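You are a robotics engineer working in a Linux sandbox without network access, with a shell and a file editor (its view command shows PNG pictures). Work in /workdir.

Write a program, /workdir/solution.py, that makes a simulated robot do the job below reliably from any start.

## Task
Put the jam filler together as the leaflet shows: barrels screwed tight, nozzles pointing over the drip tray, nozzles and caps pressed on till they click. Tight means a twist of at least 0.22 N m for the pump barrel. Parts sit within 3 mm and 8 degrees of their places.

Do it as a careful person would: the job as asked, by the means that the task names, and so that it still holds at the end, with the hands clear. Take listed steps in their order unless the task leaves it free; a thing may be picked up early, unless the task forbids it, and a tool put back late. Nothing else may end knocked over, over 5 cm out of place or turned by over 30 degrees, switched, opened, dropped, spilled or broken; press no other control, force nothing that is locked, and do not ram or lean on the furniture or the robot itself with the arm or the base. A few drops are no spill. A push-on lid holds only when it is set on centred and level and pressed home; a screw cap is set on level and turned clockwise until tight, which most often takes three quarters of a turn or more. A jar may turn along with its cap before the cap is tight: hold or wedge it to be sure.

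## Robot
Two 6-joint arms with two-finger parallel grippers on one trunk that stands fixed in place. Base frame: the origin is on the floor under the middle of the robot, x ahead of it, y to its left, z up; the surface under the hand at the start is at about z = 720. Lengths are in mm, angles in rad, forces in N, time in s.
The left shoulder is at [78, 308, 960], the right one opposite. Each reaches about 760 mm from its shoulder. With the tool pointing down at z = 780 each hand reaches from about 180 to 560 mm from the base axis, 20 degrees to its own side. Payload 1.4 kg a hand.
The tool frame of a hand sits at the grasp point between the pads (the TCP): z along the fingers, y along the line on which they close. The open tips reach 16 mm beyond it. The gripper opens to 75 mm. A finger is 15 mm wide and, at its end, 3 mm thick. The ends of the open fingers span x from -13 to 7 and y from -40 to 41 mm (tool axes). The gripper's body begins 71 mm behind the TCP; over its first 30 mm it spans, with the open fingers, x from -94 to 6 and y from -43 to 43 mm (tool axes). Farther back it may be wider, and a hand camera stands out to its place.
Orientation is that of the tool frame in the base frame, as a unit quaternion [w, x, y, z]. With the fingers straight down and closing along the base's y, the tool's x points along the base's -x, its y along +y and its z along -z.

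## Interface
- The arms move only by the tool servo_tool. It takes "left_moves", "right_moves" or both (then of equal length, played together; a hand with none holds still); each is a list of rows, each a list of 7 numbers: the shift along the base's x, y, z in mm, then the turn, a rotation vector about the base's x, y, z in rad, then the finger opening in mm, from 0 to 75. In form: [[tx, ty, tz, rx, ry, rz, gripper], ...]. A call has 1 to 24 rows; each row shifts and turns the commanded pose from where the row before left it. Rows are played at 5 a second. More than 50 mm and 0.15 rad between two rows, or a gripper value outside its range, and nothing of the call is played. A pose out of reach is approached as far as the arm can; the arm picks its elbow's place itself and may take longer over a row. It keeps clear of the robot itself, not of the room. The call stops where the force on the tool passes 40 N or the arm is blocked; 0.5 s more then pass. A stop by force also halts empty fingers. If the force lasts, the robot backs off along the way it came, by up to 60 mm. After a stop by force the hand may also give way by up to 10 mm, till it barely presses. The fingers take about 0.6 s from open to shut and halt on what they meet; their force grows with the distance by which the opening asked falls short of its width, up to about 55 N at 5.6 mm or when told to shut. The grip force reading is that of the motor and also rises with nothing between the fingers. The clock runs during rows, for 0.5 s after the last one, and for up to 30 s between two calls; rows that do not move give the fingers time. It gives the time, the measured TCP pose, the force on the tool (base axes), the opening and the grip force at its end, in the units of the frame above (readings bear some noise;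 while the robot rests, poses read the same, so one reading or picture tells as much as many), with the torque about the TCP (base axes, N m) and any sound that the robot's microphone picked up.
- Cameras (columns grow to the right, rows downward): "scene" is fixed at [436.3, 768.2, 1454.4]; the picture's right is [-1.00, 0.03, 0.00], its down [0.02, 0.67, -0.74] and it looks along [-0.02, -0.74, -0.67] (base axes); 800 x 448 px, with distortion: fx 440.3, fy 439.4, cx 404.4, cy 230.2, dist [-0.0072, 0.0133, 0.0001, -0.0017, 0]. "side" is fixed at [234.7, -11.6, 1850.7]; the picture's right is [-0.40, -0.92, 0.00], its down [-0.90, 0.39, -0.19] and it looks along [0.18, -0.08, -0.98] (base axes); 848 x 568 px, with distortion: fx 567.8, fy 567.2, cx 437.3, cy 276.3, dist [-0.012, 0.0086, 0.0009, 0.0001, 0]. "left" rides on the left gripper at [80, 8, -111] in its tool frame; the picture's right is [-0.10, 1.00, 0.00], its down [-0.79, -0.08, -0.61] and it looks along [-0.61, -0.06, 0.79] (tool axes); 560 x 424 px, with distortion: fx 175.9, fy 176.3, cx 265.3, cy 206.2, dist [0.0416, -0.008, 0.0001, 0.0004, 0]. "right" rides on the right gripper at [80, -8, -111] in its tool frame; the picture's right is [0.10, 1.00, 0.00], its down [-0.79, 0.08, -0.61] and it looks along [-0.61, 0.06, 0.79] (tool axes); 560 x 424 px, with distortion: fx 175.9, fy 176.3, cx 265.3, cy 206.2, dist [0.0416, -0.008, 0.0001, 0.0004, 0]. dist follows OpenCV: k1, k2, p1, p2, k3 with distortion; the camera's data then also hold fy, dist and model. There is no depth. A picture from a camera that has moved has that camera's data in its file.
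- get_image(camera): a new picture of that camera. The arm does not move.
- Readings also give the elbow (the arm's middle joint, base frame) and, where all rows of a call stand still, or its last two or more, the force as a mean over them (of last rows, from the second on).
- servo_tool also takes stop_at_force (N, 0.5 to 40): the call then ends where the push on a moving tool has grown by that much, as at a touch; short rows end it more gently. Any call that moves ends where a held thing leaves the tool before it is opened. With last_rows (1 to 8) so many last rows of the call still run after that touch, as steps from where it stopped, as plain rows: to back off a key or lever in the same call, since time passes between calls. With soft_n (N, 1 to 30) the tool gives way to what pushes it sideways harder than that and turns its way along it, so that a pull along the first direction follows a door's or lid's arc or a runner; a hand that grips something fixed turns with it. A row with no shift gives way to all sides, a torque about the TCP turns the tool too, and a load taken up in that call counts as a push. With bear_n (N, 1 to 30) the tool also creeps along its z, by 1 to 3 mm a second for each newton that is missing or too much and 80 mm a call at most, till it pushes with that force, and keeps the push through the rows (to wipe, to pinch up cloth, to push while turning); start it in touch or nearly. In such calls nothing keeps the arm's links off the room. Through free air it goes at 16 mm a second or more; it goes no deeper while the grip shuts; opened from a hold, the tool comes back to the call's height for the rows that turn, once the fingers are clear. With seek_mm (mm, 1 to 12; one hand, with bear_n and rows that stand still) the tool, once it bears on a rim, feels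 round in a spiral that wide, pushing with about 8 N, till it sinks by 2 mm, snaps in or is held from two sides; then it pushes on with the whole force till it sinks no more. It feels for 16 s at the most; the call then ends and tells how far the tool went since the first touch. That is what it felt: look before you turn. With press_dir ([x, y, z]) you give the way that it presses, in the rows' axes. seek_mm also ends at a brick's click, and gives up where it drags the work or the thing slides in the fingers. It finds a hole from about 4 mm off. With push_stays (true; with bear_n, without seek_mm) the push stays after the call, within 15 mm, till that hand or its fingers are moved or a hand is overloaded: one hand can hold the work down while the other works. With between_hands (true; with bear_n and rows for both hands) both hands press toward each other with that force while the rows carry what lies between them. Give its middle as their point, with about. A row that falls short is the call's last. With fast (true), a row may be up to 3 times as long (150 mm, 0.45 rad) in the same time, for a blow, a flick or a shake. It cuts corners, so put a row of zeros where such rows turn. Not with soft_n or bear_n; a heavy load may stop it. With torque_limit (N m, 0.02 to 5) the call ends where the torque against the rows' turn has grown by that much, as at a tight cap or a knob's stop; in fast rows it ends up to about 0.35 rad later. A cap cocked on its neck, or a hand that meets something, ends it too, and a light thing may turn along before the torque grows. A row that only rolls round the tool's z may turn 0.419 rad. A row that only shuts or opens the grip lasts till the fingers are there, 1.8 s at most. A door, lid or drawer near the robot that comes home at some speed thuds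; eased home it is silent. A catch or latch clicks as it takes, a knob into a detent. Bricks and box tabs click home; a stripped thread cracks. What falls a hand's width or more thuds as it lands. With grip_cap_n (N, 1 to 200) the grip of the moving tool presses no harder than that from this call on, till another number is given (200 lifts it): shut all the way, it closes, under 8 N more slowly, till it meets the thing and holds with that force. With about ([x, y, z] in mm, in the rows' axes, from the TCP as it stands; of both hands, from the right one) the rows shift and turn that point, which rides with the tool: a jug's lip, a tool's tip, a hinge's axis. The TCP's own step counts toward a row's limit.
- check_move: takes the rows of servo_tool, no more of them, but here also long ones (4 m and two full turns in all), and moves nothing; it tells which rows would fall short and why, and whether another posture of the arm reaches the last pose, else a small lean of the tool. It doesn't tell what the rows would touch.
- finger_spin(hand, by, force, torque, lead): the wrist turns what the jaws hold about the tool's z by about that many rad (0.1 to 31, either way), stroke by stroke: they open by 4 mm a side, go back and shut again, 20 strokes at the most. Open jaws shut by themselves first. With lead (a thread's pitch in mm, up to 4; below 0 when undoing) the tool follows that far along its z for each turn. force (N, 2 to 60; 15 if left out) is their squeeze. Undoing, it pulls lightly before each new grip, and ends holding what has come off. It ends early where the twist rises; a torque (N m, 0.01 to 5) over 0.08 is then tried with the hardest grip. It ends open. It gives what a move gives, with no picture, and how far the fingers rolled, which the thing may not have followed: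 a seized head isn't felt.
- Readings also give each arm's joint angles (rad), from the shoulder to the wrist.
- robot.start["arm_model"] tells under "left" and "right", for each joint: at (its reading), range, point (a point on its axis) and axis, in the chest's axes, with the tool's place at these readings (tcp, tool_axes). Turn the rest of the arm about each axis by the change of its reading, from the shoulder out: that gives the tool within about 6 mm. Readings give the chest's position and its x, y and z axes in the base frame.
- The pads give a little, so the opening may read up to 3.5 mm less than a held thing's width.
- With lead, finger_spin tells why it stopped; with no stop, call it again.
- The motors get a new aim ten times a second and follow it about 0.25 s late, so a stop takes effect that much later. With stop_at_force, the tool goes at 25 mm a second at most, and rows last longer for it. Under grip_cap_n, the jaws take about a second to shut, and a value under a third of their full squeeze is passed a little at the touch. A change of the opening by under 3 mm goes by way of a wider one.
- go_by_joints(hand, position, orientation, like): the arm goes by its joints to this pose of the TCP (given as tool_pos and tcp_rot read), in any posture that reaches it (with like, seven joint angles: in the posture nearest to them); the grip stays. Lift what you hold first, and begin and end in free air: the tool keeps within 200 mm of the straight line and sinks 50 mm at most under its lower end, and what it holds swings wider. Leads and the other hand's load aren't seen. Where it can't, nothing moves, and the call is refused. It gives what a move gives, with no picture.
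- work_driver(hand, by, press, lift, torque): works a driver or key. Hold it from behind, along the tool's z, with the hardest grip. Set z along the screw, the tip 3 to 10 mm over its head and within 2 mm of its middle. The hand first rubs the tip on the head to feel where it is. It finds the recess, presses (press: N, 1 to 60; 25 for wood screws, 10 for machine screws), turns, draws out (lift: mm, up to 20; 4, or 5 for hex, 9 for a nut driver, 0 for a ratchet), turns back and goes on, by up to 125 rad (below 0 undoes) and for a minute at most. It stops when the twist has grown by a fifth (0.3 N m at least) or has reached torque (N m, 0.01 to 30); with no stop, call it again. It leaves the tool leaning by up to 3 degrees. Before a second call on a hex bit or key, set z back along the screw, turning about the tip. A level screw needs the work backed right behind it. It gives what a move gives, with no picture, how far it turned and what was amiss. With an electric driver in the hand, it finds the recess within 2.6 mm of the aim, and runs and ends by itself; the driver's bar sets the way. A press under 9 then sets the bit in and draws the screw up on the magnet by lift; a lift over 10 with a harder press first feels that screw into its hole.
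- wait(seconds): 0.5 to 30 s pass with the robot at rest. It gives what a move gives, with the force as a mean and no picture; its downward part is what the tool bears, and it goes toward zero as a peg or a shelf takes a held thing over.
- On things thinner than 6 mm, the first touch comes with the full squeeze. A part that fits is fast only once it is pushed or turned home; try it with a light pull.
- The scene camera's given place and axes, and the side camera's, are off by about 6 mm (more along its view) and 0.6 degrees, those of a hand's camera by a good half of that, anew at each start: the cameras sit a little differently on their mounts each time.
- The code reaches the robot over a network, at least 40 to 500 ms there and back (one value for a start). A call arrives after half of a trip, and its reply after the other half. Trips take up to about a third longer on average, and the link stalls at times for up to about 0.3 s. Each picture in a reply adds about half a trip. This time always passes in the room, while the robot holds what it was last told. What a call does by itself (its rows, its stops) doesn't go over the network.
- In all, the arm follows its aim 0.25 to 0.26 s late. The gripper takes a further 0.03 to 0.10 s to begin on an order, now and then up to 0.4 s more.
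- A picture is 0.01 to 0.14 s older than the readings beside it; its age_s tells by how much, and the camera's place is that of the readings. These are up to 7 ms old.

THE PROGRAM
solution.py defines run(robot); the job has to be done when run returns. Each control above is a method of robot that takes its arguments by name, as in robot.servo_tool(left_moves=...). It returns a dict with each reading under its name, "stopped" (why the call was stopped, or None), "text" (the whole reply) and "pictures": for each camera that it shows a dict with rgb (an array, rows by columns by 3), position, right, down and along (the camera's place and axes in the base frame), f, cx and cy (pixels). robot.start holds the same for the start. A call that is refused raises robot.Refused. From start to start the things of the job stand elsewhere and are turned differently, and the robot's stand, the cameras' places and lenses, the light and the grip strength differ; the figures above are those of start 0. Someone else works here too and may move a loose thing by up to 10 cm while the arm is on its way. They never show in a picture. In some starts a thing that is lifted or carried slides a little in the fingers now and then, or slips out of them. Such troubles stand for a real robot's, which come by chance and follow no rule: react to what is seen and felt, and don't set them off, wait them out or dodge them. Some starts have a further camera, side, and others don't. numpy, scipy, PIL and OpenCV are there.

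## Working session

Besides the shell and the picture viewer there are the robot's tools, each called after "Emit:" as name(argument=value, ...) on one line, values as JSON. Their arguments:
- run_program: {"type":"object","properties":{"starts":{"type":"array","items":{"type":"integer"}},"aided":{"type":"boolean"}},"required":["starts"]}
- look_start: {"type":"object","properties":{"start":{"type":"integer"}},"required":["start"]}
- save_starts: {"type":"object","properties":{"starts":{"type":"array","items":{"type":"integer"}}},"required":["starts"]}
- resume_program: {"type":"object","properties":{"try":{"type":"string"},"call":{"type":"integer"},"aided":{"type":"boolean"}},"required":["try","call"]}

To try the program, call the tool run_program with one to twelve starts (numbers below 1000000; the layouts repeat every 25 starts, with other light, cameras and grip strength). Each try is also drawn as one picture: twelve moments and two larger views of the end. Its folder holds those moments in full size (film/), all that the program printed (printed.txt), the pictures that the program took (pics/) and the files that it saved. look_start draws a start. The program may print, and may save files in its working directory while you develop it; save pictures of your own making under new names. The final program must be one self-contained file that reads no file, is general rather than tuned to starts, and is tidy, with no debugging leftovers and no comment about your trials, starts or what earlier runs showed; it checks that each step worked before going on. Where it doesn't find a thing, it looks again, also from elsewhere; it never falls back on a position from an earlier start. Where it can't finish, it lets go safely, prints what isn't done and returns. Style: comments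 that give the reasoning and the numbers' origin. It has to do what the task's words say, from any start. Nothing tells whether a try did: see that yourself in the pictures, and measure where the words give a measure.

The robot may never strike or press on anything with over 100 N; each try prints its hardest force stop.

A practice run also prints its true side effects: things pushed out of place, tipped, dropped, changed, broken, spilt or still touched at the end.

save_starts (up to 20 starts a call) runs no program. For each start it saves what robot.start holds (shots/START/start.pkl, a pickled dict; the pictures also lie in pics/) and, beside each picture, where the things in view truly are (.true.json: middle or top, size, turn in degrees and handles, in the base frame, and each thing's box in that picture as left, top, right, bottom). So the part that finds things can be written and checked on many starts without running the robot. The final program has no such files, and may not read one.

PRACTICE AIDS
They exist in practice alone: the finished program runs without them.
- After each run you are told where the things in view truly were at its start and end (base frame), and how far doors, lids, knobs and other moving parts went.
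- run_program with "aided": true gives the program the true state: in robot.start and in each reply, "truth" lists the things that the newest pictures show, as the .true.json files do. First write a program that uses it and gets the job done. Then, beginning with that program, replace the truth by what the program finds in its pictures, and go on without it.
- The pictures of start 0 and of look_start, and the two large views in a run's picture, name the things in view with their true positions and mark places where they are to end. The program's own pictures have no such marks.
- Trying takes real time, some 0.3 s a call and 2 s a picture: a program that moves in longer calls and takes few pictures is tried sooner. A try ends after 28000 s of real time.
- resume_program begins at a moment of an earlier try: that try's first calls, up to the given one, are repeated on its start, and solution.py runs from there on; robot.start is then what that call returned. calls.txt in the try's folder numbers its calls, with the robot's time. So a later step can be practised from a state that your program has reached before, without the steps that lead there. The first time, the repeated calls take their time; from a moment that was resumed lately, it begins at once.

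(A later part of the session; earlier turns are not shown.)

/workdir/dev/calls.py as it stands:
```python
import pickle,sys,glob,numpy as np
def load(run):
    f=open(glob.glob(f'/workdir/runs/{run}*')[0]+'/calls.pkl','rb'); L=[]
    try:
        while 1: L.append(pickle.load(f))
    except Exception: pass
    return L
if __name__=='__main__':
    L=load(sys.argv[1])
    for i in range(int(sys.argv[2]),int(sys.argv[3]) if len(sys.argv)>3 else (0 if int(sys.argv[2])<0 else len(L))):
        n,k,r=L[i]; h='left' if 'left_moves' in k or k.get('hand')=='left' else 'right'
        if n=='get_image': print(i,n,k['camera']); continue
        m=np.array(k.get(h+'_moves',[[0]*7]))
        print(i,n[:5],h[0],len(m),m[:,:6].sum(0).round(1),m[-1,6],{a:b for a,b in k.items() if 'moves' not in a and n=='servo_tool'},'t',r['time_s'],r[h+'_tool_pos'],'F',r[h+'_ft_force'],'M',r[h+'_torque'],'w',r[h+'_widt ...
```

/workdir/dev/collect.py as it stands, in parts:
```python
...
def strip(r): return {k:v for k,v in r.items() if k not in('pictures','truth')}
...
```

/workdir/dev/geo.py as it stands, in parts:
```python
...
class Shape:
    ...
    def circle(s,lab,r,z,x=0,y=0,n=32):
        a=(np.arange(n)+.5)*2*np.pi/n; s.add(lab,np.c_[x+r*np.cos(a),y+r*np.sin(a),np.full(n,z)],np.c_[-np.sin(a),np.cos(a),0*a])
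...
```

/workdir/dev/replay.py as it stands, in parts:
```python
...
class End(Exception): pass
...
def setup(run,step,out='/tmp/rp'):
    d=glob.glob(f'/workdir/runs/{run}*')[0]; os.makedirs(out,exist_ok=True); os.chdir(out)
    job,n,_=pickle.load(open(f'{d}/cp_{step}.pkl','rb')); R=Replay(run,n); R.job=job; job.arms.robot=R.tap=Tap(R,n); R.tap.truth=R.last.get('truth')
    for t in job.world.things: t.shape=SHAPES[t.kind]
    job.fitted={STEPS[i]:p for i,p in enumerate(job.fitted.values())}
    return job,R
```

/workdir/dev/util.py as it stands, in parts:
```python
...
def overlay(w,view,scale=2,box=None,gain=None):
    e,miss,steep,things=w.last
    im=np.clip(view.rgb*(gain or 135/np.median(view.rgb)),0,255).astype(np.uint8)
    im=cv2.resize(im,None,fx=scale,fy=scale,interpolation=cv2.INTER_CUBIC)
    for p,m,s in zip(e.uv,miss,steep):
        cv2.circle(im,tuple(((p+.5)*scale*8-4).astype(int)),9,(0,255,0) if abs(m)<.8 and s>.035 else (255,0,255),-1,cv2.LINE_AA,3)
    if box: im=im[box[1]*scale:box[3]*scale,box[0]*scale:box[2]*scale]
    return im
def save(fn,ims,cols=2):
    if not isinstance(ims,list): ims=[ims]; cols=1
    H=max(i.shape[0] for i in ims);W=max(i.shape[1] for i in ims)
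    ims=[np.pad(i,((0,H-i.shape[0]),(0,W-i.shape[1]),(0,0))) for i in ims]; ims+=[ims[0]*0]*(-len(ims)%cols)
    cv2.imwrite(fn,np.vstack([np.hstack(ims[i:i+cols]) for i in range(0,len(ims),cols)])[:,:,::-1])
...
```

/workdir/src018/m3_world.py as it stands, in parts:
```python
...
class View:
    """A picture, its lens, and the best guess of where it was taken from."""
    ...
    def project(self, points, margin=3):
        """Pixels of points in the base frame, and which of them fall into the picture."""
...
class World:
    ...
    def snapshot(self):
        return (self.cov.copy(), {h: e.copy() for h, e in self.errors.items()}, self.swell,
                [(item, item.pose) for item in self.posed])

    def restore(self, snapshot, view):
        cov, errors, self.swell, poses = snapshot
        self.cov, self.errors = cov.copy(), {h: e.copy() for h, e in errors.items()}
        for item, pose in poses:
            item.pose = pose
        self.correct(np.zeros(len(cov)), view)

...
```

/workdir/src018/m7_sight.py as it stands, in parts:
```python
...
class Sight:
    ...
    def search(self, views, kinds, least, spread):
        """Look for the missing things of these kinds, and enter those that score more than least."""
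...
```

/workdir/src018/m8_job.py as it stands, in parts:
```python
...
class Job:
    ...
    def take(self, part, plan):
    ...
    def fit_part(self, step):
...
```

```bash
cd /workdir; grep -v "home\|find\|vantage\|trace" runs/018_start101/log.txt | sed -n '/cp 5/,$p' | cut -c1-220 | head -50; echo; grep -v "home\|find\|vantage\|trace" runs/018_start111/log.txt | sed -n '/cp 3/,$p' | cut -c1-220 | head -50
```

```text
165 == cp 5
165 ### 5 ring left tilt 20 cost 5.1 at [601.4 286.7 719.6]
176 TROUBLE the ring can't be set in as it is held [([603.0, 287.0, 764.0], [760.0, 769.0], 1), ([463.0, 145.0, 724.0], [720.0, 728.0], 0)]
178    stop stopped in row 8 (left hand): the held thing left the tool; the commanded pose is now the 
178 TROUBLE the ring slipped out of the fingers [([604.0, 289.0, 724.0], [720.0, 728.0], 0), ([463.0, 145.0, 724.0], [720.0, 728.0], 0)]
189 ### 5 ring left tilt 20 cost 5.1 at [605.2 289.8 719.9]
198    SLID ring 0.63>0.73 [-1.5  0.   0.   0.   0.   0. ] d[-0.8 -1.8] z38 tilt2
200   brought t282 off[-3.4  0.1] z90.0 lean[ 0.7 -0.4] part 51/0.93 filler 0.69/259 L0 F[-1.3, 0.6, 1.3] w42.7  | d[-1.9 -0.8] z91 tilt1
206   by hand t286 off[ 0.9 -1.4] z69.5 lean[-0.3  0.4] part 52/0.96 filler 0.71/250 L0 F[-3.1, 2.8, -0.1] w42.7  | d[-2.1 -1.3] z70 tilt0
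214   aimed t293 off[ 0.3 -0.9] z67.8 lean[-0.1 -0. ] part 52/0.96 filler 0.71/250 L0 F[-3.7, 2.5, -0.8] w42.7  | d[-1.5  0.2] z68 tilt0
215   pushed t294 off[0.3 0.2] z59.4 lean[0.1 0.1] part 52/0.96 filler 0.71/250 L0 F[0.2, -0.3, 0.8] w42.7  | d[-1.6 -0.9] z59 tilt0
216   lowered t296 off[-0.   0.2] z47.0 lean[-0.   0.1] part 52/0.96 filler 0.71/250 L0 F[-1.6, 0.5, 2.0] w42.7  | d[-1.2 -0.9] z47 tilt0
220   left t298 off[0.2 0.3] z44.6 lean[0.2 0.3] part 43/0.86 filler 0.76/311 L0   | d[-1.4 -1.2] z45 tilt0
220 == cp 6
220 ### 6 ring right tilt 35 cost 5.8 at [464.4 145.7 720.2]
233 TROUBLE the ring can't be set in as it is held [([515.0, 11.0, 769.0], [765.0, 773.0], 0), ([466.0, 144.0, 762.0], [758.0, 766.0], 0)]
243 TROUBLE the ring can't be set in as it is held [([515.0, 11.0, 769.0], [765.0, 773.0], 0), ([237.0, -333.0, 977.0], [956.0, 998.0], 34)]
253 TROUBLE the ring can't be set in as it is held [([515.0, 11.0, 769.0], [765.0, 773.0], 0), ([426.0, -111.0, 922.0], [904.0, 939.0], 27)]
257    stop stopped in row 15 (right hand): the held thing left the tool; the commanded pose is now th
257    heard thud
257 TROUBLE the ring slipped out of the fingers [([515.0, 11.0, 769.0], [765.0, 773.0], 0), ([410.0, -148.0, 735.0], [731.0, 739.0], 0)]
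257 END 6 cpu 54.65652967

100 == cp 3
100 ### 3 valve left tilt 5 cost 4.8 at [293.  352.1 720.6]
103    gone? left valve 25/0.00 
103   LOW valve part 25/0.00 filler 0.93/66 L0 refined 0.03 [-15. -15.] 
103 TROUBLE the valve isn't where it was [([260.0, 28.0, 730.0], [720.0, 740.0], 0), ([276.0, 304.0, 730.0], [720.0, 740.0], 0)]
112 ### 3 valve left tilt 5 cost 4.8 at [270.4 300.6 720.1]
130   brought t204 off[1.  2.7] z89.5 lean[-0.2  0.4] part 17/0.85 filler 0.86/215 L0 F[-0.4, 0.1, 1.3] w12.0  | d[4.3 2.7] z90 tilt1
132    SLID valve 0.31>0.42 [ -4.1   0.    0.7   0.  -11.9   0. ] d[2.1 5.2] z75 tilt1
132 TROUBLE the left hand can't reach there [([260.0, 28.0, 730.0], [720.0, 740.0], 0), ([462.0, 62.0, 805.0], [795.0, 816.0], 1)]
145   brought t238 off[-2.4  1.7] z83.4 lean[ 1. -0.] part 18/0.92 filler 0.79/142 L0 F[2.1, -1.2, 0.0] w12.0  | d[5.4 3.8] z82 tilt11
150   by hand t242 off[ 1.9 -1.4] z69.6 lean[0.  0.8] part 18/0.83 filler 0.80/147 L0 F[-3.7, 2.7, 0.2] w12.0  | d[5.2 3.6] z68 tilt11
154   aimed t246 off[-0.  -0.2] z67.7 lean[0.2 0.1] part 18/0.83 filler 0.80/147 L0 F[-1.8, 1.1, -1.3] w12.0  | d[7.1 5.6] z65 tilt11
155   pushed t248 off[0.7 1.1] z64.1 lean[-0.1 -0.2] part 18/0.83 filler 0.80/147 L0 F[-1.1, -2.3, 6.4] w12.0  | d[6.5 3.3] z63 tilt12
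156    stop stopped in row 3 (left hand): the held thing left the tool; the commanded pose is now the 
156 TROUBLE the valve slipped out of the fingers [([260.0, 28.0, 730.0], [720.0, 740.0], 0), ([464.0, 61.0, 775.0], [765.0, 785.0], 0)]
182 ### 3 valve left tilt 5 cost 4.9 at [254.9  25.3 720.8]
193   brought t334 off[-2.1 -2.4] z92.4 lean[-0.   0.4] part 15/0.76 filler 0.89/221 L0 F[-1.6, 1.2, 1.7] w12.2  | d[4.2 2.7] z93 tilt1
195    SLID valve 0.29>0.39 [-13.9   0.   10.3  -0.  -23.9  -0. ] d[-3.9  8.2] z76 tilt1
195 TROUBLE the left hand can't reach there [([462.0, 59.0, 807.0], [796.0, 817.0], 1), ([464.0, 61.0, 775.0], [765.0, 785.0], 0)]
195 END 3 cpu 55.465819181
```

```bash
cd /workdir; grep -H "SLID" runs/018*/log.txt | sed 's/runs.018_start//; s/.log.txt//' | cut -c1-150
```

```text
100:92    SLID nozzle 0.45>0.54 [-1.5  0.   0.   0.   0.   0. ] d[ 0.8 -4.6] z53 tilt0
100:258    SLID barrel 0.46>0.54 [ 0.   0.  -1.5  0.   0.   0. ] d[ 0.6 -0.9] z91 tilt1
100:372    SLID barrel 0.30>0.49 [-1.5  0.   0.   0.   0.   0. ] d[-1.1 -3. ] z38 tilt1
101:40    SLID tray 0.44>0.58 [ 1.9  0.  -0.1  0.   6.   0. ] d[ 0.5 -3. ] z19 tilt0
101:198    SLID ring 0.63>0.73 [-1.5  0.   0.   0.   0.   0. ] d[-0.8 -1.8] z38 tilt2
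102:31    SLID tray 0.57>0.67 [-1.5  0.   3.   0.   0.   0. ] d[-3.1  0.9] z41 tilt0
102:233    SLID ring 0.36>0.67 [-1.5  0.  -1.5  0.   0.   0. ] d[1.8 2.1] z43 tilt1
102:339    SLID barrel 0.41>0.50 [ 0.   0.  -1.5  0.   0.   0. ] d[-0.5  2. ] z177 tilt18
103:30    SLID tray 0.54>0.66 [0.2 0.  1.4 0.  6.  0. ] d[3.4 0.2] z40 tilt0
103:216    SLID barrel 0.46>0.54 [ 0.  0. -3.  0.  0.  0.] d[2.7 1.2] z70 tilt1
104:30    SLID tray 0.53>0.67 [0.1 0.  1.5 0.  6.  0. ] d[3.1 5.9] z42 tilt1
104:205    SLID ring 0.08>0.60 [-4.5  0.   0.   0.   0.   0. ] d[3.5 7.9] z45 tilt2
105:30    SLID tray 0.52>0.63 [ 1.6  0.  -1.5 -0.   6.  -0. ] d[ 4.  -1.1] z42 tilt0
105:34    SLID tray 0.51>0.63 [ 1.7  0.   0.1 -0.   6.  -0. ] d[ 4.7 -1.2] z24 tilt1
105:169    SLID valve 0.29>0.51 [-1.5  0.  -1.5  0.   0.   0. ] d[ 6.2 -1.2] z38 tilt2
105:368    SLID barrel 0.41>0.55 [ 0.  0. -3.  0.  0.  0.] d[ 3.9 -1.9] z36 tilt1
105:655    SLID hopper 0.40>0.53 [-1.5  0.   0.   0.   0.   0. ] d[ 2.8 -3.6] z48 tilt2
105:709    SLID lid 0.35>0.66 [-3.   0.   1.5  0.   0.   0. ] d[ 3.1 -3.9] z44 tilt0
106:140    SLID valve 0.28>0.38 [ -2.4   0.   -0.6   0.  -11.9   0. ] d[ 1.1 -7.1] z76 tilt1
106:171    SLID valve 0.29>0.46 [ 9.9  0.  -8.  -0.  11.9  0. ] d[  8.4 -11.6] z75 tilt1
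106:180    SLID valve 0.25>0.53 [ -7.5   0.    2.1   0.  -23.9  -0. ] d[  6.1 -10.3] z65 tilt9
107:31    SLID tray 0.61>0.70 [-1.5  0.   3.   0.   0.   0. ] d[ 3.  -0.9] z42 tilt0
107:87    SLID nozzle 0.37>0.58 [-2.3  0.   1.5 -0.  -6.   0. ] d[ 5.  -2.7] z49 tilt3
107:207    SLID ring 0.61>0.76 [-1.5  0.  -1.5  0.   0.   0. ] d[ 3.7 -1.7] z40 tilt0
108:136    SLID valve 0.29>0.41 [ -3.9   0.    1.2  -0.  -11.9  -0. ] d[ 7.  -1.5] z76 tilt2
109:265    SLID barrel 0.42>0.50 [-1.5  0.   4.5  0.   0.   0. ] d[2.3 1. ] z62 tilt0
110:35    SLID tray 0.36>0.57 [3. 0. 0. 0. 0. 0.] d[ 4.2 -4.6] z25 tilt0
110:526    SLID bar 0.44>0.57 [-1.5  0.   0.   0.   0.   0. ] d[ 1.  -5.3] z42 tilt0
110:622    SLID hopper 0.27>0.36 [-1.5  0.   1.5  0.   0.   0. ] d[ 1.5 -5.4] z45 tilt2
111:53    SLID nozzle 0.34>0.54 [-1.5  0.   0.   0.   0.   0. ] 
111:132    SLID valve 0.31>0.42 [ -4.1   0.    0.7   0.  -11.9   0. ] d[2.1 5.2] z75 tilt1
111:195    SLID valve 0.29>0.39 [-13.9   0.   10.3  -0.  -23.9  -0. ] d[-3.9  8.2] z76 tilt1
```

```bash
cd /workdir; export OMP_NUM_THREADS=1 OPENBLAS_NUM_THREADS=1; python dev/calls.py 018_start101 172 179 | cut -c1-260;  python dev/calls.py 018_start101 229 258 | grep -v get_image | grep -v " l " | cut -c1-260; grep -v "home\|find\|vantage\|trace" runs/018_start107/log.txt | sed -n '/cp 5/,$p' | cut -c1-200 | tail; grep -i "slip\|slid\|trouble\|drop" runs/018_start101/*.txt | grep -v "^runs/018_start101/log" | cut -c1-250| head
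```

```text
172 servo l 1 [ 0.5 -0.8 -1.  -0.  -0.  -0. ] 64.6 {} t 241.9 [598.3, 288.6, 738.5] F [1.8, 0.0, 0.3] M [0.01, 0.03, -0.06] w 64.3 0.1  
173 servo l 1 [ 0.5 -0.5  0.5 -0.  -0.  -0. ] 64.6 {} t 242.6 [599.4, 288.2, 738.6] F [-1.4, -0.1, 0.5] M [0.05, 0.03, -0.01] w 64.3 0.1  
174 servo l 1 [0. 0. 0. 0. 0. 0.] 0.0 {'grip_cap_n': 200} t 244.3 [601.3, 287.4, 739.7] F [-4.3, -1.4, 0.0] M [-0.01, 0.01, 0.04] w 44.0 54.1  
175 servo l 3 [ 0.5  1.  46.2  0.   0.   0. ] 0.0 {} t 245.7 [602.8, 288.9, 780.7] F [0.2, -0.3, -1.4] M [0.02, -0.08, 0.04] w 44.0 53.8  
176 get_image left
177 servo l 2 [ 1.5  1.7 35.1  0.  -0.   0. ] 0.0 {} t 247.1 [605.4, 289.5, 816.2] F [0.0, -0.4, -1.4] M [-0.01, -0.04, 0.04] w 44.0 53.8  
178 servo l 18 [-3.645e+02  4.130e+01  1.732e+02  0.000e+00  4.000e-01  3.000e-01] 0.0 {} t 249.2 [545.8, 307.6, 911.3] F [-4.4, 0.0, -0.7] M [0.01, 0.07, 0.01] w 0.0 41.6 stopped in row 8 (left hand): the held thing left the tool; the commanded pose is now th
229 servo r 1 [-0.3  0.7 -0.2  0.   0.   0. ] 64.6 {} t 315.3 [463.9, 133.4, 738.4] F [0.1, -0.1, 0.8] M [0.02, 0.04, 0.01] w 64.9 0.1  
230 servo r 1 [-0.4  0.6 -0.3  0.   0.   0. ] 64.6 {} t 316.1 [463.2, 134.5, 736.8] F [-3.7, -4.2, 1.3] M [0.0, 0.02, 0.02] w 64.9 0.1  
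231 servo r 1 [0. 0. 0. 0. 0. 0.] 0.0 {'grip_cap_n': 200} t 317.6 [464.1, 134.7, 737.0] F [-0.5, 0.5, 2.5] M [-0.09, -0.01, 0.02] w 44.1 54.2  
232 servo r 3 [ 1.8 -2.6 45.3 -0.  -0.  -0. ] 0.0 {} t 318.8 [466.7, 135.5, 777.3] F [-0.2, 0.6, -2.7] M [0.02, -0.01, 0.04] w 44.1 53.9  
234 servo r 2 [ 2.3 -0.6 35.1  0.  -0.  -0. ] 0.0 {} t 320.1 [468.5, 135.5, 812.1] F [-0.3, 0.0, -1.0] M [0.04, -0.03, 0.01] w 44.1 54.0  
235 servo r 24 [-2.281e+02 -4.667e+02  1.809e+02 -2.000e-01  6.000e-01 -8.000e-01] 0.0 {} t 325.5 [241.2, -334.5, 996.4] F [1.4, 0.6, 0.0] M [-0.04, -0.03, 0.0] w 44.1 53.8  
236 servo r 2 [0. 0. 0. 0. 0. 0.] 0.0 {} t 326.5 [240.4, -334.7, 996.1] F [2.1, 0.2, 0.4] M [0.0, -0.03, -0.03] w 44.1 54.2  
244 servo r 2 [ 2.3 -2.1 38.  -0.  -0.  -0. ] 0.0 {} t 339.5 [243.2, -336.1, 1022.9] F [0.0, 0.8, -0.7] M [0.03, -0.04, 0.0] w 44.1 54.2  
245 go_by r 1 [0 0 0 0 0 0] 0 {} t 340.3 [242.8, -335.7, 1023.1] F [-1.4, 0.2, 0.2] M [-0.01, 0.0, -0.02] w 44.1 54.1  
248 servo r 8 [  6.8  44.9 -55.4   0.    0.1   0. ] 0.0 {} t 345.3 [248.2, -292.9, 967.8] F [-1.2, -0.3, -0.7] M [0.0, 0.0, 0.05] w 44.1 53.6  
250 servo r 11 [176.9 -48.3 -33.8  -0.   -0.2  -0.3] 0.0 {} t 348.5 [425.0, -339.4, 933.7] F [-3.4, -0.1, -1.1] M [0.0, 0.01, 0.02] w 44.1 54.4  
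252 servo r 12 [ 2.700e+00  2.197e+02  3.300e+00  0.000e+00 -1.000e-01  6.000e-01] 0.0 {} t 351.9 [429.5, -117.8, 938.8] F [-4.1, -2.8, -0.8] M [0.02, -0.02, -0.04] w 44.1 53.9  
254 servo r 3 [ 0.5  1.8 41.8  0.  -0.  -0. ] 0.0 {} t 354.1 [433.8, -116.4, 979.2] F [-4.1, -1.8, -0.5] M [0.06, -0.04, 0.0] w 44.1 54.2  
255 servo r 15 [-1.916e+02 -2.156e+02  1.720e+01 -0.000e+00  2.000e-01 -3.000e-01] 0.0 {} t 357.7 [240.3, -334.2, 995.8] F [2.6, 0.0, 1.3] M [-0.04, 0.01, -0.02] w 44.1 54.0  
257 servo r 15 [ 1.902e+02  2.154e+02 -5.790e+01  0.000e+00 -1.000e-01  3.000e-01] 0.0 {} t 361.9 [426.3, -117.1, 939.1] F [-0.5, -0.5, -0.1] M [0.0, -0.01, 0.0] w 0.0 38.2 stopped in row 15 (right hand): the held thing left the tool; the commanded pose is now
191   sought t350 off[-0.4 -4.9] z46.4 lean[-0.5 -4.5] part 58/0.86 filler 0.68/193 L0 F[-0.4, 0.5, 3.2] w42.6  | d[4.8 3.4] z44 tilt4
196   left t355 off[-0.1 -0.4] z45.5 lean[-0.1 -0.3] part 48/0.86 filler 0.74/237 L0   | d[ 4.1 -1.1] z45 tilt0
196 == cp 6
196 ### 6 ring right tilt 15 cost 4.9 at [373.1 135.8 720. ]
207    SLID ring 0.61>0.76 [-1.5  0.  -1.5  0.   0.   0. ] d[ 3.7 -1.7] z40 tilt0
207 TROUBLE the ring can't be set in as it is held [([378.0, 134.0, 764.0], [760.0, 768.0], 0), ([463.0, 11.0, 769.0], [765.0, 773.0], 0)]
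217 TROUBLE the ring can't be set in as it is held [([246.0, -332.0, 981.0], [969.0, 992.0], 14), ([463.0, 11.0, 769.0], [765.0, 773.0], 0)]
226 TROUBLE the ring can't be set in as it is held [([437.0, -111.0, 924.0], [916.0, 931.0], 6), ([463.0, 11.0, 769.0], [765.0, 773.0], 0)]
235 TROUBLE the ring can't be set in as it is held [([346.0, -284.0, 947.0], [932.0, 962.0], 20), ([463.0, 11.0, 769.0], [765.0, 773.0], 0)]
235 END 6 cpu 54.178611977
runs/018_start101/printed.txt:the ring slipped out of the fingers
runs/018_start101/printed.txt:the ring slipped out of the fingers
```

```bash
cd /workdir; for d in runs/*/; do n=$(grep -c "left the tool" $d/log.txt 2>/dev/null); c=$(grep -c "###" $d/log.txt 2>/dev/null); echo -n "$(basename $d):$c/$n  "; done; echo; grep -H -B3 "left the tool" runs/0{0,1}[0-7]*/log.txt runs/00[89]*/log.txt 2>/dev/null | cut -c1-220 | head -40; ls runs/018_start101; df -h /workdir | tail -1
```

```text
003_start10:/  004_start0:/  005_start0:/  006_start10:/  006_start22:/  006_start4:/  007_start22:/  007_start4:/  008_start25:/  008_start26:/  008_start27:/  008_start28:/  008_start29:/  008_start30:/  008_start31:/  008_start32:/  009_start0:7/0  010_start0:5/0  011_start0:11/0  012_start0:0/0  013_start0:2/0  014_start1:0/0  014_start7:0/0  015_start0:0/0  016_start0:12/0  017_start0:5/0  018_start100:18/0  018_start101:8/2  018_start102:8/0  018_start103:9/0  018_start104:9/0  018_start105:19/0  018_start106:5/0  018_start107:7/0  018_start108:5/0  018_start109:18/0  018_start110:18/0  018_start111:6/1  
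calls.pkl
calls.txt
cp_0.pkl
cp_1.pkl
cp_2.pkl
cp_3.pkl
cp_4.pkl
cp_5.pkl
cp_6.pkl
film
film.png
log.txt
moves.pkl
pics
printed.txt
solution.py
/dev/vda        252G  2.8G   79G   4% /
```

```bash
cd /workdir/dev; export OMP_NUM_THREADS=1 OPENBLAS_NUM_THREADS=1; cat > t11.py <<'E'
from util import *
import calls,glob,re
np.set_printoptions(precision=2,suppress=True,linewidth=170)
for d in sorted(glob.glob('/workdir/runs/'+sys.argv[1]+'*')):
    run=d.split('/')[-1]; L=calls.load(run); out=[]; last=-99
    lg=[(int(l.split()[0]),l) for l in open(d+'/log.txt') if l[0].isdigit()]
    for i,(n,k,r) in enumerate(L):
        if n=='get_image' and k['camera'] in HANDS:
            h=k['camera']; j=i
            while L[j][0]=='get_image': j-=1
            q=np.delete(L[j][2][h+'_joint angles'],2)
            if q[1]>1.17:
                if i-last>15: print(run[-3:],i,h,q,[l[4:40] for a,l in lg if a<=i and '###' in l][-1:], [l[4:60].strip() for a,l in lg if i<=a<i+10 and re.search('LOW|no match|SLID',l)][:2])
                last=i
E
python t11.py 018; cat t4.py
```

```text
100 117 left [0.3  1.22 0.67 0.69 1.59 0.06] ['### 3 valve left tilt 30 cost 5.7 at'] []
100 326 left [0.6  1.18 0.53 1.26 1.91 1.29] ['### 7 barrel left tilt 20 cost 0.3 a'] []
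100 355 left [0.6  1.18 0.58 1.26 1.92 1.32] ['### 7 barrel left tilt 20 cost 0.3 a'] []
101 118 left [0.32 1.19 0.79 0.81 1.57 0.01] ['### 3 valve left tilt 20 cost 5.0 at'] []
102 312 left [ 0.49  1.2   0.47  1.28  1.61 -0.02] ['### 7 barrel left tilt 20 cost 0.3 a'] []
103 179 left [-0.01  1.21  0.89  0.6   1.49 -0.05] ['### 6 ring left tilt 30 cost 5.4 at '] []
103 326 left [0.72 1.23 0.51 1.03 1.98 0.81] ['### 8 barrel left tilt 35 cost 0.9 a'] ['no match left']
104 258 left [0.73 1.2  0.55 1.24 2.31 1.25] ['### 7 barrel left tilt 25 cost 0.5 a'] ['no match left']
104 382 left [0.83 1.24 0.51 0.82 2.03 0.48] ['### 8 barrel left tilt 40 cost 1.2 a'] ['no match left', 'no match left']
105 363 left [ 0.09  1.19  0.77  0.58  1.55 -0.06] ['### 8 barrel left tilt 35 cost 1.0 a'] ['SLID barrel 0.41>0.55 [ 0.  0. -3.  0.  0.  0.] d[ 3.', 'no match left']
105 469 left [0.89 1.18 0.63 0.98 2.07 0.91] ['### 8 barrel left tilt 35 cost 1.0 a'] []
107 196 left [ 0.68  1.22  0.53  1.36  1.59 -0.53] ['### 6 ring right tilt 15 cost 4.9 at'] []
108 35 right [ 0.84  1.18  0.81  1.11  1.53 -0.75] ['## 0 tray right tilt 5 cost 3.3 at ['] []
109 544 left [1.08 1.21 0.81 0.91 1.57 0.04] ['### 12 cap left tilt 15 cost 1.3 at '] []
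110 172 left [0.04 1.26 0.65 0.67 1.74 0.22] ['### 5 ring left tilt 35 cost 5.8 at '] []
110 196 left [ 0.19  1.31  0.5   1.05  1.16 -0.94] ['### 6 ring left tilt 30 cost 7.4 at '] []
110 257 left [0.46 1.18 0.52 1.37 1.73 1.13] ['### 7 barrel left tilt 15 cost 0.2 a'] []
110 490 left [ 0.36  1.18  0.67  0.53  1.56 -0.03] ['### 10 piston left tilt 45 cost 3.6 '] []
from t3 import *
from m8_job import *
import json
B=pickle.load(open('bases.pkl','rb'))
def truth_world(s):
    st=pickle.load(open(f'../shots/{s}/start.pkl','rb')); w=start_world(st)
    tr={}
    for c in st['pictures']:
        J=json.load(open(f'../shots/{s}/pics/000_{c}.true.json'))
        for t in (J if isinstance(J,list) else J['things']): tr[t['name'],tuple(t['centre'])]=t
    st['truth']=list(tr.values())
    b=B[s][:2,3]; b=np.round((b-(15,0))/50)*50+(15,0)
    base=w.put(Thing('base',None),None,on_table(*b),[1]*6); w.things.append(Thing('room',np.eye(4),base))
    tp=true_poses(st['truth']); noz=[T for k,T in tp if k=='nozzle']; hop=[T for k,T in tp if k=='hopper']
    if hop:
        R=on_table(*hop[0][:2,3],yaw_of(noz[0]) if noz else 0); w.put(Thing('rack',None),None,R,[1]*6)
        tp=[x for x in tp if x[0]!='nozzle']+[('nozzle',R@shift(*a,10)) for a in NOZZLE_HOLDERS]
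    for k,T in tp: w.put(Thing(k,None),None,T,[1]*6)
    for h in HANDS: w.read(h,shift(215,330*SIDE[h],1000)@tool(0,0))
    return w,base
if __name__=='__main__':
  for s in map(int,sys.argv[1:]):
    w,base=truth_world(s); out=f'{s} {base.pose[:2,3]}'; t0=time.time()
    for st in STEPS:
        kind=st.kind; pl=lambda z: shift(*st.at,z)@turn(2,np.pi/2*(kind in('tray','bar'))); C=[t for t in w.things if t.kind==kind and t.holder is None]
        if not C: w.put(Thing(kind,None),base,pl(st.seat),[1]*6); out+=f' {kind[:3]}?'; continue
        P=[(best_plan(w,t,w.pose(t),base.pose@pl(st.free),Job.headroom(st)),t) for t in C]; p,t=min(P,key=lambda x:x[0].cost)
        out+=f' {kind[:3]}'+(f'{p.hand[0].upper()}{np.degrees(p.grip.tilt):.0f}/{p.cost:.0f}' if np.isfinite(p.cost) else 'XXX%s'%w.pose(t)[:2,3].round())
        t.holder,t.pose=base,pl(st.seat)
    print(out,f'[{time.time()-t0:.0f}s]',flush=True)
```

```bash
cd /workdir/dev; export OMP_NUM_THREADS=1 OPENBLAS_NUM_THREADS=1; cat > t9.py <<'E'
from replay import *
ims=[]; take=World.take_in
def hook(w,v,anew=False):
    if want and R.i>=want[0]:
        want.pop(0); b=w.snapshot()
        for sp in (NARROW,):
            s=w.fit(v,spreads=sp); print(R.i,[(t.kind,round(a),float(round(b_,2))) for t,(a,b_) in s.items() if a>3]); 
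            ims.append(overlay(w,v,1))
            w.restore(b,v)
        if not want: raise End()
    return take(w,v,anew)
World.take_in=hook
for a in sys.argv[1:]:
    run,step,*want=a.split(':'); step=int(step); want=list(map(int,want)); job,R=setup(run,step)
    try: job.fit_part(STEPS[step])
    except (End,Trouble) as e: print(e)
if ims: save('/tmp/a.png',ims,2)
E
python t9.py 018_start100:16:709 018_start105:8:368 018_start109:16:692 018_start100:4:178
```

```text
709 [('lid', 64, 0.69), (('finger', -1), 19, 0.79), (('finger', 1), 19, 0.84), ('palm', 19, 1.0)]

368 [('barrel', 58, 0.75), (('finger', -1), 15, 1.0), (('finger', 1), 15, 0.87), ('palm', 23, 0.91)]

692 [('lid', 53, 0.87), (('finger', -1), 18, 0.83), (('finger', 1), 19, 0.79), ('palm', 20, 0.95)]

178 [('base', 103, 0.43), ('follower', 64, 0.83), ('rack', 9, 0.76), ('hopper', 41, 0.58), ('nozzle', 49, 0.52), ('nozzle', 45, 0.11), ('valve', 11, 0.0), ('tray', 16, 0.31), ('barrel', 31, 0.39), (('finger', -1), 19, 0.79), (('finger', 1), 19, 0.84), ('palm', 19, 1.0)]
```

View /tmp/a.png

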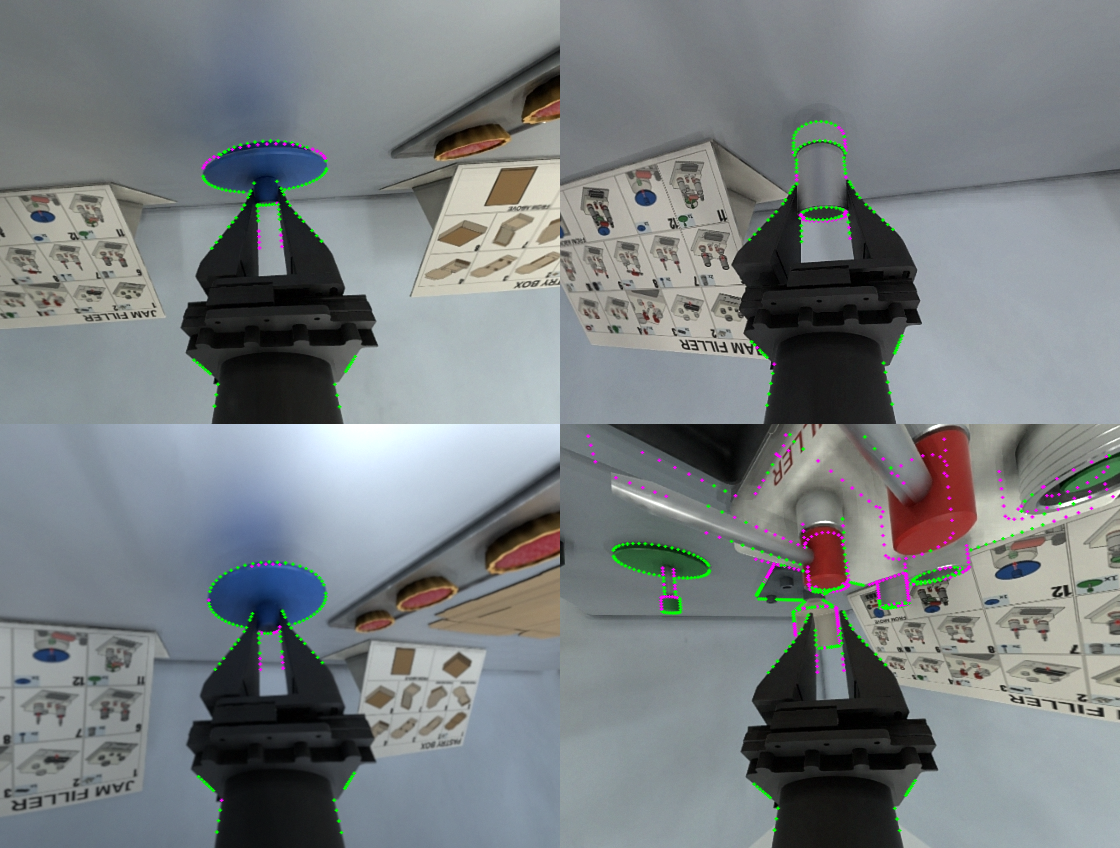

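```bash
cd /workdir; export OMP_NUM_THREADS=1 OPENBLAS_NUM_THREADS=1; sed -n '/cp 4/,/cp 5/p' runs/018_start100/log.txt | cut -c1-200; python dev/calls.py 018_start100 163 179 | cut -c1-200; grep -h "###" runs/018*/log.txt | awk '{k=$4; n[k]++; t[k]=t[k]" "$7"/"$9} END{for(k in n) print k,t[k]}'
```

```text
145 == cp 4
145 ### 4 valve left tilt 45 cost 6.9 at [652.1  63.2 719.9]
151     home 2 [[-0.2, -0.6, -0.2]] [ 0.9 -1.  -1. ]
156   brought t279 off[-3.4  1.9] z85.7 lean[-0.2  0.1] part 18/0.75 filler 0.68/214 L0 F[-1.1, 1.8, 0.9] w12.1  | d[ 0.2 -1.8] z86 tilt1
162     home 4 [[0.2, 0.1, -0.6]] [ 0.5  0.5 -2.5]
163   by hand t287 off[0.1 0.3] z69.3 lean[-0.4  0.5] part 18/0.80 filler 0.67/220 L0 F[0.0, 0.2, 1.7] w12.1  | d[-0.3 -1.3] z69 tilt1
171     home 8 [[0.9, 0.2, 1.3]] [-0.7 -0.   1. ]
171   aimed t298 off[-0.9 -0.2] z67.2 lean[ 0.1 -0.1] part 18/0.80 filler 0.67/220 L0 F[2.4, -3.5, 0.9] w12.1  | d[-0.3  0.3] z66 tilt2
172   pushed t299 off[ 0.8 -2.1] z63.2 lean[-0.2  0.3] part 18/0.80 filler 0.67/220 L0 F[-0.5, -0.4, 1.7] w12.1  | d[0.1 0.1] z63 tilt2
173   sought t318 off[-2.4 -3.8] z42.4 lean[-7.   5.3] part 18/0.80 filler 0.67/220 L0 F[-0.6, 3.8, 13.0] w12.0  | d[4.5 0.9] z45 tilt8
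178   left t328 off[0. 0.] z44.5 lean[0. 0.] part 2/0.00 filler 0.38/225 L1   | d[-7.1  0.7] z45 tilt0
178 == cp 5
163 get_image left
164 servo l 1 [-0.7 -0.3 -1.1  0.   0.  -0. ] 0.0 {} t 289.0 [509.3, -115.1, 827.2] F [-2.7, 3.0, 0.5] M [-0.03, 0.0, -0.01] w 12.1 55.1  
165 servo l 1 [-0.8  0.6 -0.3  0.   0.  -0. ] 0.0 {} t 290.2 [509.0, -114.6, 826.7] F [-0.1, -0.2, 0.5] M [-0.01, 0.01, 0.01] w 12.1 55.2  
166 servo l 1 [-0.7  0.4 -0.   0.   0.  -0. ] 0.0 {} t 291.4 [507.6, -114.0, 824.5] F [1.9, -2.9, 0.4] M [0.05, 0.02, 0.0] w 12.1 55.4  
167 servo l 1 [-0.   0.1  1.  -0.   0.  -0. ] 0.0 {} t 292.6 [506.9, -114.4, 824.7] F [2.7, -2.8, 1.2] M [0.01, 0.02, -0.02] w 12.1 55.2  
168 servo l 1 [ 0.3  0.3  0.8  0.   0.  -0. ] 0.0 {} t 293.9 [508.0, -112.6, 826.2] F [-1.3, 0.5, 0.7] M [0.01, 0.02, 0.0] w 12.1 55.0  
169 servo l 1 [-0.2 -0.5  0.2 -0.  -0.  -0. ] 0.0 {} t 295.1 [507.6, -111.8, 824.9] F [-1.3, 1.7, 0.9] M [0.02, -0.02, 0.02] w 12.1 55.2  
170 servo l 1 [-0.  -0.9  0.7 -0.  -0.  -0. ] 0.0 {} t 296.3 [507.5, -112.8, 825.9] F [-1.6, 0.9, -0.4] M [0.02, -0.03, -0.01] w 12.1 55.1  
171 servo l 1 [ 0.  -0.4  0.3 -0.  -0.  -0. ] 0.0 {} t 297.5 [506.7, -114.0, 825.3] F [2.4, -3.5, 0.9] M [0.08, 0.03, -0.02] w 12.1 55.5  
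172 servo l 4 [ 0.5  0.  -9.9 -0.  -0.  -0. ] 0.0 {} t 299.3 [508.2, -115.7, 821.3] F [-0.5, -0.4, 1.7] M [0.07, -0.01, 0.02] w 12.1 54.6  
173 servo l 3 [0. 0. 0. 0. 0. 0.] 0.0 {'bear_n': 4, 'seek_mm': 4, 'press_dir': [0, 0, -1]} t 317.9 [501.2, -114.8, 800.2] F [-0.6, 3.8, 13.0] M [-0.06, 0.27, -0.09] w 12.0 55.6  
174 servo l 1 [-0.  0. -0.  0.  0. -0.] 0.0 {} t 319.0 [501.2, -114.8, 800.2] F [-1.4, 4.1, 14.5] M [-0.03, 0.2, 0.02] w 12.0 55.0  
175 servo l 1 [0. 0. 0. 0. 0. 0.] 22.2 {} t 325.1 [501.1, -115.2, 800.5] F [0.5, 3.2, 13.7] M [-0.07, 0.22, -0.13] w 12.7 0.1  
176 servo l 3 [-0.4 -0.1 40.2 -0.  -0.   0. ] 22.2 {} t 326.9 [491.2, -109.0, 814.0] F [6.5, -4.7, -6.4] M [-0.15, -0.28, 0.01] w 18.9 0.1  
177 go_by l 1 [0 0 0 0 0 0] 0 {} t 328.1 [495.8, -111.3, 831.2] F [0.1, -0.9, -1.2] M [0.06, 0.07, -0.03] w 22.0 0.2  
178 get_image left
barrel  20/0.3 40/1.3 20/0.3 20/0.3 35/0.9 25/0.5 40/1.2 15/0.2 35/1.0 5/0.1 15/0.2 15/0.2 30/0.7
cap  30/2.5 40/2.9 15/1.9 15/1.5 15/1.3 20/2.0 20/2.2 20/1.8
hopper  30/0.9 20/0.3 35/0.9 35/0.9
lid  45/1.5 40/1.2 30/0.7 40/1.2
piston  25/2.6 40/3.3 20/2.2 35/2.9 15/2.9 35/3.0 20/2.4 45/3.6
ring  20/5.0 30/5.4 20/5.1 20/5.1 35/5.8 15/4.9 30/5.4 15/4.9 30/5.4 20/5.0 40/6.0 10/4.8 25/5.2 5/4.8 15/4.9 5/4.8 15/4.9 35/5.8 30/7.4
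follower  40/1.3 25/0.5 30/0.7 40/1.2 40/1.2
valve  30/5.7 45/6.9 20/5.0 25/5.2 15/5.0 45/6.5 20/5.0 30/5.4 20/5.1 40/6.0 10/4.8 25/5.2 25/5.2 0/4.7 5/4.8 10/4.8 25/5.2 5/4.8 5/4.8 5/4.8 10/4.8 15/4.9 30/5.5 5/4.8 5/4.8 5/4.9
nozzle  35/2.5 35/2.7 35/2.4 35/2.8 35/2.4 35/2.9 35/2.4 35/3.0 35/2.4 35/2.9 35/2.4 35/2.9 35/2.3 35/2.4 35/2.4 35/3.0 30/2.4 35/3.0 35/2.4 35/3.1 35/2.4 35/2.8 35/2.4 35/3.0
bar  25/0.8 25/0.8 15/0.4 20/0.7 20/0.5 20/0.5 30/0.9
tray  0/3.3 5/3.0 0/3.0 0/3.1 0/3.0 0/3.0 10/3.5 0/3.0 5/3.3 0/3.2 0/3.0 0/3.0
```

```bash
cd /workdir; cat > dev/st1.py <<'E'
import sys,glob,re,collections
D=collections.defaultdict(list); E=dict(tray=17,nozzle=59,valve=66,ring=66,barrel=66,piston=122.5,bar=164.5,cap=164.5,hopper=64,follower=162.5,lid=162.5)
for d in sorted(glob.glob('/workdir/runs/'+sys.argv[1]+'*')):
    for l in open(d+'/log.txt'):
        w=l.split()
        if '###' in l: k=w[3]; D[k].append(' |')
        elif len(w)>1 and w[1] in('pushed','sought'):
            z=float(re.search(r' z(-?[\d.]+) lean',l)[1]); F=eval(re.search(r'F(\[.*?\])',l)[1]); t=re.search(r'z(\d+) tilt(\d+)',l)
            D[k].append(f"{'p' if w[1]=='pushed' else 's'}{E[k]-z:.1f}({E[k]-int(t[1]) if t else 99:.0f})F{F[2]:.0f}"+('*' if 'snap' in l else ''))
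for k,v in D.items(): print(k,' '.join(v),'\n')
E
python dev/st1.py 018
```

```text
tray  | p5.7(6)F0  | p2.5(3)F1 s6.6(6)F4  | p5.4(5)F0  | p7.0(6)F1  | p6.3(5)F2  | p7.3(6)F1  | p3.9(4)F0  | p6.7(6)F1  | p5.7(6)F1  | p6.0(6)F4  | p6.8(6)F1  | p7.0(6)F3 

nozzle  | p4.4(99)F5  | p3.4(2)F2 s11.9(12)F4*  | p5.2(99)F5  | p4.8(4)F3  | p6.0(99)F4  | p4.8(5)F5  | p6.2(99)F4  | p5.1(5)F5  | p5.0(99)F4  | p4.7(4)F4  | p6.1(99)F3  | p6.0(6)F4  | p7.5(7)F6  | p4.1(99)F4  | p5.6(99)F5  | p3.1(1)F8 s8.4(8)F2  | p4.8(99)F5  | p5.0(4)F4  | p3.8(99)F4  | p1.6(0)F7 s6.2(6)F4  | p4.6(99)F4  | p5.1(4)F4  | p5.0(99)F4  | p5.6(5)F5 

valve  | p8.1(8)F0  | p2.8(3)F2 s23.6(21)F13  | p8.5(9)F2  | p7.1(6)F1  | p7.1(7)F0  | p7.1(8)F1  | p6.6(6)F1  | p5.3(5)F0  | p4.1(3)F0  | p5.0(5)F0  | p7.9(9)F-0  |  | p3.5(3)F1  | p1.6(3)F5 s13.8(16)F0  |  | p1.3(0)F11 s20.2(20)F0  | p2.7(3)F0 s21.2(21)F4  |  |  | p6.6(6)F1  | p5.2(6)F1  | p5.1(4)F1  | p1.4(2)F2 s18.5(18)F8  |  | p1.9(3)F6  | 

ring  | p0.9(-1)F12 s21.6(21)F5  | p3.3(3)F1 s21.1(21)F6  |  | p6.6(7)F1  |  | p0.6(-1)F10 s-0.4(-1)F2 p4.6(4)F-1  | p5.7(6)F1  | p6.4(6)F1  | p6.9(6)F1  | p3.0(1)F-0 s23.8(21)F5  | p8.2(8)F1  | p3.7(4)F2  | p5.9(7)F0  | p1.1(-1)F9 s19.6(22)F3  |  | p7.5(7)F0  | p0.4(-1)F10 s0.3(0)F8 p5.9(5)F0  | p8.1(8)F2  | p4.0(4)F2 

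barrel  | p-0.3(0)F8 s2.9(4)F2 p3.2(4)F3 s3.7(4)F9  | p4.8(4)F11  | p3.3(4)F9 s3.2(4)F1 p-1.1(0)F9 s2.7(4)F-1 p2.9(4)F9 s2.7(4)F2 p-1.6(-1)F11 s-1.4(-1)F4  | p3.2(4)F10 s3.8(4)F2  | p4.6(4)F5  | p2.1(-1)F11 s5.6(4)F2  | p4.4(4)F3  | p5.1(4)F5  | p3.9(4)F3  | p4.9(4)F7  | p4.0(4)F3  | p2.8(3)F-2 s5.2(4)F-3  | p-0.9(-1)F9 s3.2(4)F5 p0.5(1)F11 s3.7(4)F1 

piston  | p9.7(10)F-0  | p8.8(10)F-1  | p1.5(0)F12 s54.3(56)F4  | p5.9(8)F-0  | p9.1(10)F-0  | p7.3(8)F1  | p9.5(10)F-0  | p6.6(6)F1 

bar  |  | p8.4(8)F-0  |  | p7.9(10)F1  |  | p3.9(4)F-1  | p7.4(8)F-1 

cap  | p9.1(12)F1  | p0.3(-0)F5 s14.1(14)F2*  | p5.5(4)F0  | p5.8(6)F2  | p2.6(0)F10 s0.7(-0)F3 p1.8(-0)F4 s15.9(14)F3*  | p10.1(10)F2  | p1.4(-0)F12 s14.4(14)F2*  | p7.5(8)F1 

hopper  | p7.7(8)F-1  | p7.3(8)F-1  | p2.6(0)F5 s22.6(21)F2  | p5.2(4)F0 

follower  | p4.8(6)F-0  | p9.4(10)F0  | p7.0(6)F0  |  | p7.6(8)F0 

lid  | p7.8(8)F4  | p7.7(8)F1  | p5.6(6)F0  | p7.5(6)F0 
```

```bash
cd /workdir/dev; export OMP_NUM_THREADS=1 OPENBLAS_NUM_THREADS=1; python calls.py 018_start109 505 522 | cut -c1-200; grep -n "### 11" -A6 ../runs/018_start109/log.txt | cut -c1-200; cat > t12.py <<'E'
from util import *
ims=[]
st=pickle.load(open('../shots/0/start.pkl','rb'))
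for c,box in (('scene',(420,60,800,448)),('side',(200,180,680,568))):
    v=View(st['pictures'][c]); im=np.clip((v.rgb/255.)**.55*330,0,255).astype(np.uint8); im=cv2.resize(im,None,fx=2,fy=2,interpolation=cv2.INTER_CUBIC)
    P=np.array([(x,y,z) for x in(-135,135) for y in(-420,420) for z in(845,910)],float)
    for i in range(8):
        for j in range(i):
            if (P[i]!=P[j]).sum()==1:
                uv,ok=v.project(np.linspace(P[i],P[j],40))
                for p in uv[ok]: cv2.circle(im,tuple((p*2+.5).astype(int)),1,(0,255,0),-1)
    ims.append(im[box[1]*2:box[3]*2,box[0]*2:box[2]*2])
save('/tmp/a.png',ims)
E
python t12.py
```

```text
505 get_image scene
506 servo l 15 [ 1.910e+02 -2.124e+02 -6.710e+01 -0.000e+00 -1.000e-01 -3.000e-01] 75.0 {} t 748.8 [431.7, 116.4, 924.9] F [-3.5, 1.4, -0.3] M [0.01, 0.03, -0.04] w 75.1 0.1  
507 get_image left
508 servo l 15 [-1.908e+02  2.130e+02  6.680e+01  0.000e+00  1.000e-01  3.000e-01] 75.0 {} t 752.9 [245.3, 327.3, 991.0] F [2.1, -0.5, 0.2] M [0.05, 0.04, -0.02] w 75.1 0.1  
509 servo r 16 [ 1.872e+02  2.284e+02 -5.440e+01  0.000e+00 -1.000e-01  3.000e-01] 22.2 {} t 756.8 [430.4, -102.4, 943.6] F [-3.2, -2.4, -0.5] M [0.03, 0.0, 0.02] w 21.7 0.0  
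510 get_image right
511 servo r 12 [-8.780e+01 -1.753e+02  2.150e+01 -1.000e-01  2.000e-01 -3.000e-01] 22.2 {} t 760.3 [345.4, -277.9, 963.2] F [-0.4, 0.3, -1.3] M [-0.08, -0.04, -0.01] w 21.7 0.0  
512 get_image right
513 servo r 9 [-1.014e+02 -5.340e+01  3.140e+01 -0.000e+00 -1.000e-01 -0.000e+00] 22.2 {} t 763.4 [244.5, -330.9, 995.6] F [1.8, 0.2, 1.2] M [-0.01, -0.05, -0.05] w 21.7 0.1  
514 servo l 22 [ 6.140e+01 -3.083e+02 -1.951e+02  1.000e-01 -4.000e-01  0.000e+00] 75.0 {} t 768.6 [304.2, 21.2, 797.2] F [-0.5, 0.3, 1.2] M [0.08, 0.07, -0.06] w 75.1 0.0  
515 get_image left
516 servo l 2 [ -0.8  -2.5 -34.2  -0.    0.    0. ] 75.0 {} t 770.1 [303.5, 18.6, 761.1] F [0.2, 0.2, 1.1] M [0.02, 0.02, 0.01] w 75.1 0.1  
517 get_image left
518 servo l 3 [ -1.2  -0.9 -15.5  -0.    0.   -0. ] 75.0 {} t 771.8 [302.8, 16.3, 746.5] F [-0.5, 1.1, 1.5] M [0.06, 0.01, -0.01] w 75.1 0.0  
519 servo l 1 [ 0.5 -0.4 -0.8 -0.  -0.   0. ] 75.0 {} t 772.6 [302.9, 15.8, 746.0] F [-1.0, -0.3, 2.2] M [0.03, 0.05, -0.02] w 75.1 0.2  
520 servo l 1 [0. 0. 0. 0. 0. 0.] 0.0 {'grip_cap_n': 200} t 774.2 [303.0, 15.7, 745.7] F [0.4, -1.8, 5.0] M [0.34, 0.1, 0.02] w 63.5 53.7  
521 servo l 3 [-0.8  0.5 46.9 -0.   0.  -0. ] 0.0 {} t 775.4 [303.9, 15.3, 789.3] F [0.5, 0.1, -2.2] M [-0.02, 0.01, 0.0] w 63.5 53.6  
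181:494 ### 11 bar left tilt 20 cost 0.5 at [301.1  12.1 720. ]
182-501    stop stopped in row 1 (left hand): the force on the tool passed its limit at 41 N (the readings
183-501 TROUBLE the left hand was stopped: stopped in row 1 (left hand): the force on the tool passed its limit at 41 N (the readings are from after the stop) (hand on the robot's body); the commanded
184-507    vantage left [430. 110. 925.] 0 True
185-510    vantage right [ 430. -110.  935.] 0 True
186-512    vantage right [ 340. -280.  960.] 0 True
187-512    trace base 0.50
--
189:512 ### 11 bar left tilt 20 cost 0.5 at [300.7  12.  719.9]
190-519     home 2 [[1.0, -0.6, -1.0]] [ 0.4 -0.5 -0.7]
191-524   brought t780 off[-6.1  1.5] z190.0 lean[ 1.5 -0.4] yaw0.4 part 89/0.61 filler 0.71/375 L0 F[-3.6, 2.5, -1.7] w63.5  | d[2.6 0.5] z189 tilt1
192-529     home 3 [[-0.2, 0.9, -0.0], [-0.1, 0.9, -0.7]] [ 2.1 -0.3  1.9]
193-530   by hand t785 off[ 0.5 -0.5] z168.5 lean[0.5 0.3] yaw0.1 part 89/0.51 filler 0.76/380 L0 F[-1.2, 2.0, -1.8] w63.5  | d[3.1 0.4] z169 tilt0
194-531   by scene t785 off[ 0.5 -0.6] z168.5 lean[0.5 0.3] yaw0.2 part 20/0.77 filler 0.69/135 L0 F[-1.2, 2.0, -1.8] w63.5  | d[3.  0.4] z169 tilt0
195-534     home 3 [[-0.3, -0.0, 0.5], [-0.4, -0.0, 0.5]] [ 3.  -0.5  3.1]
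```

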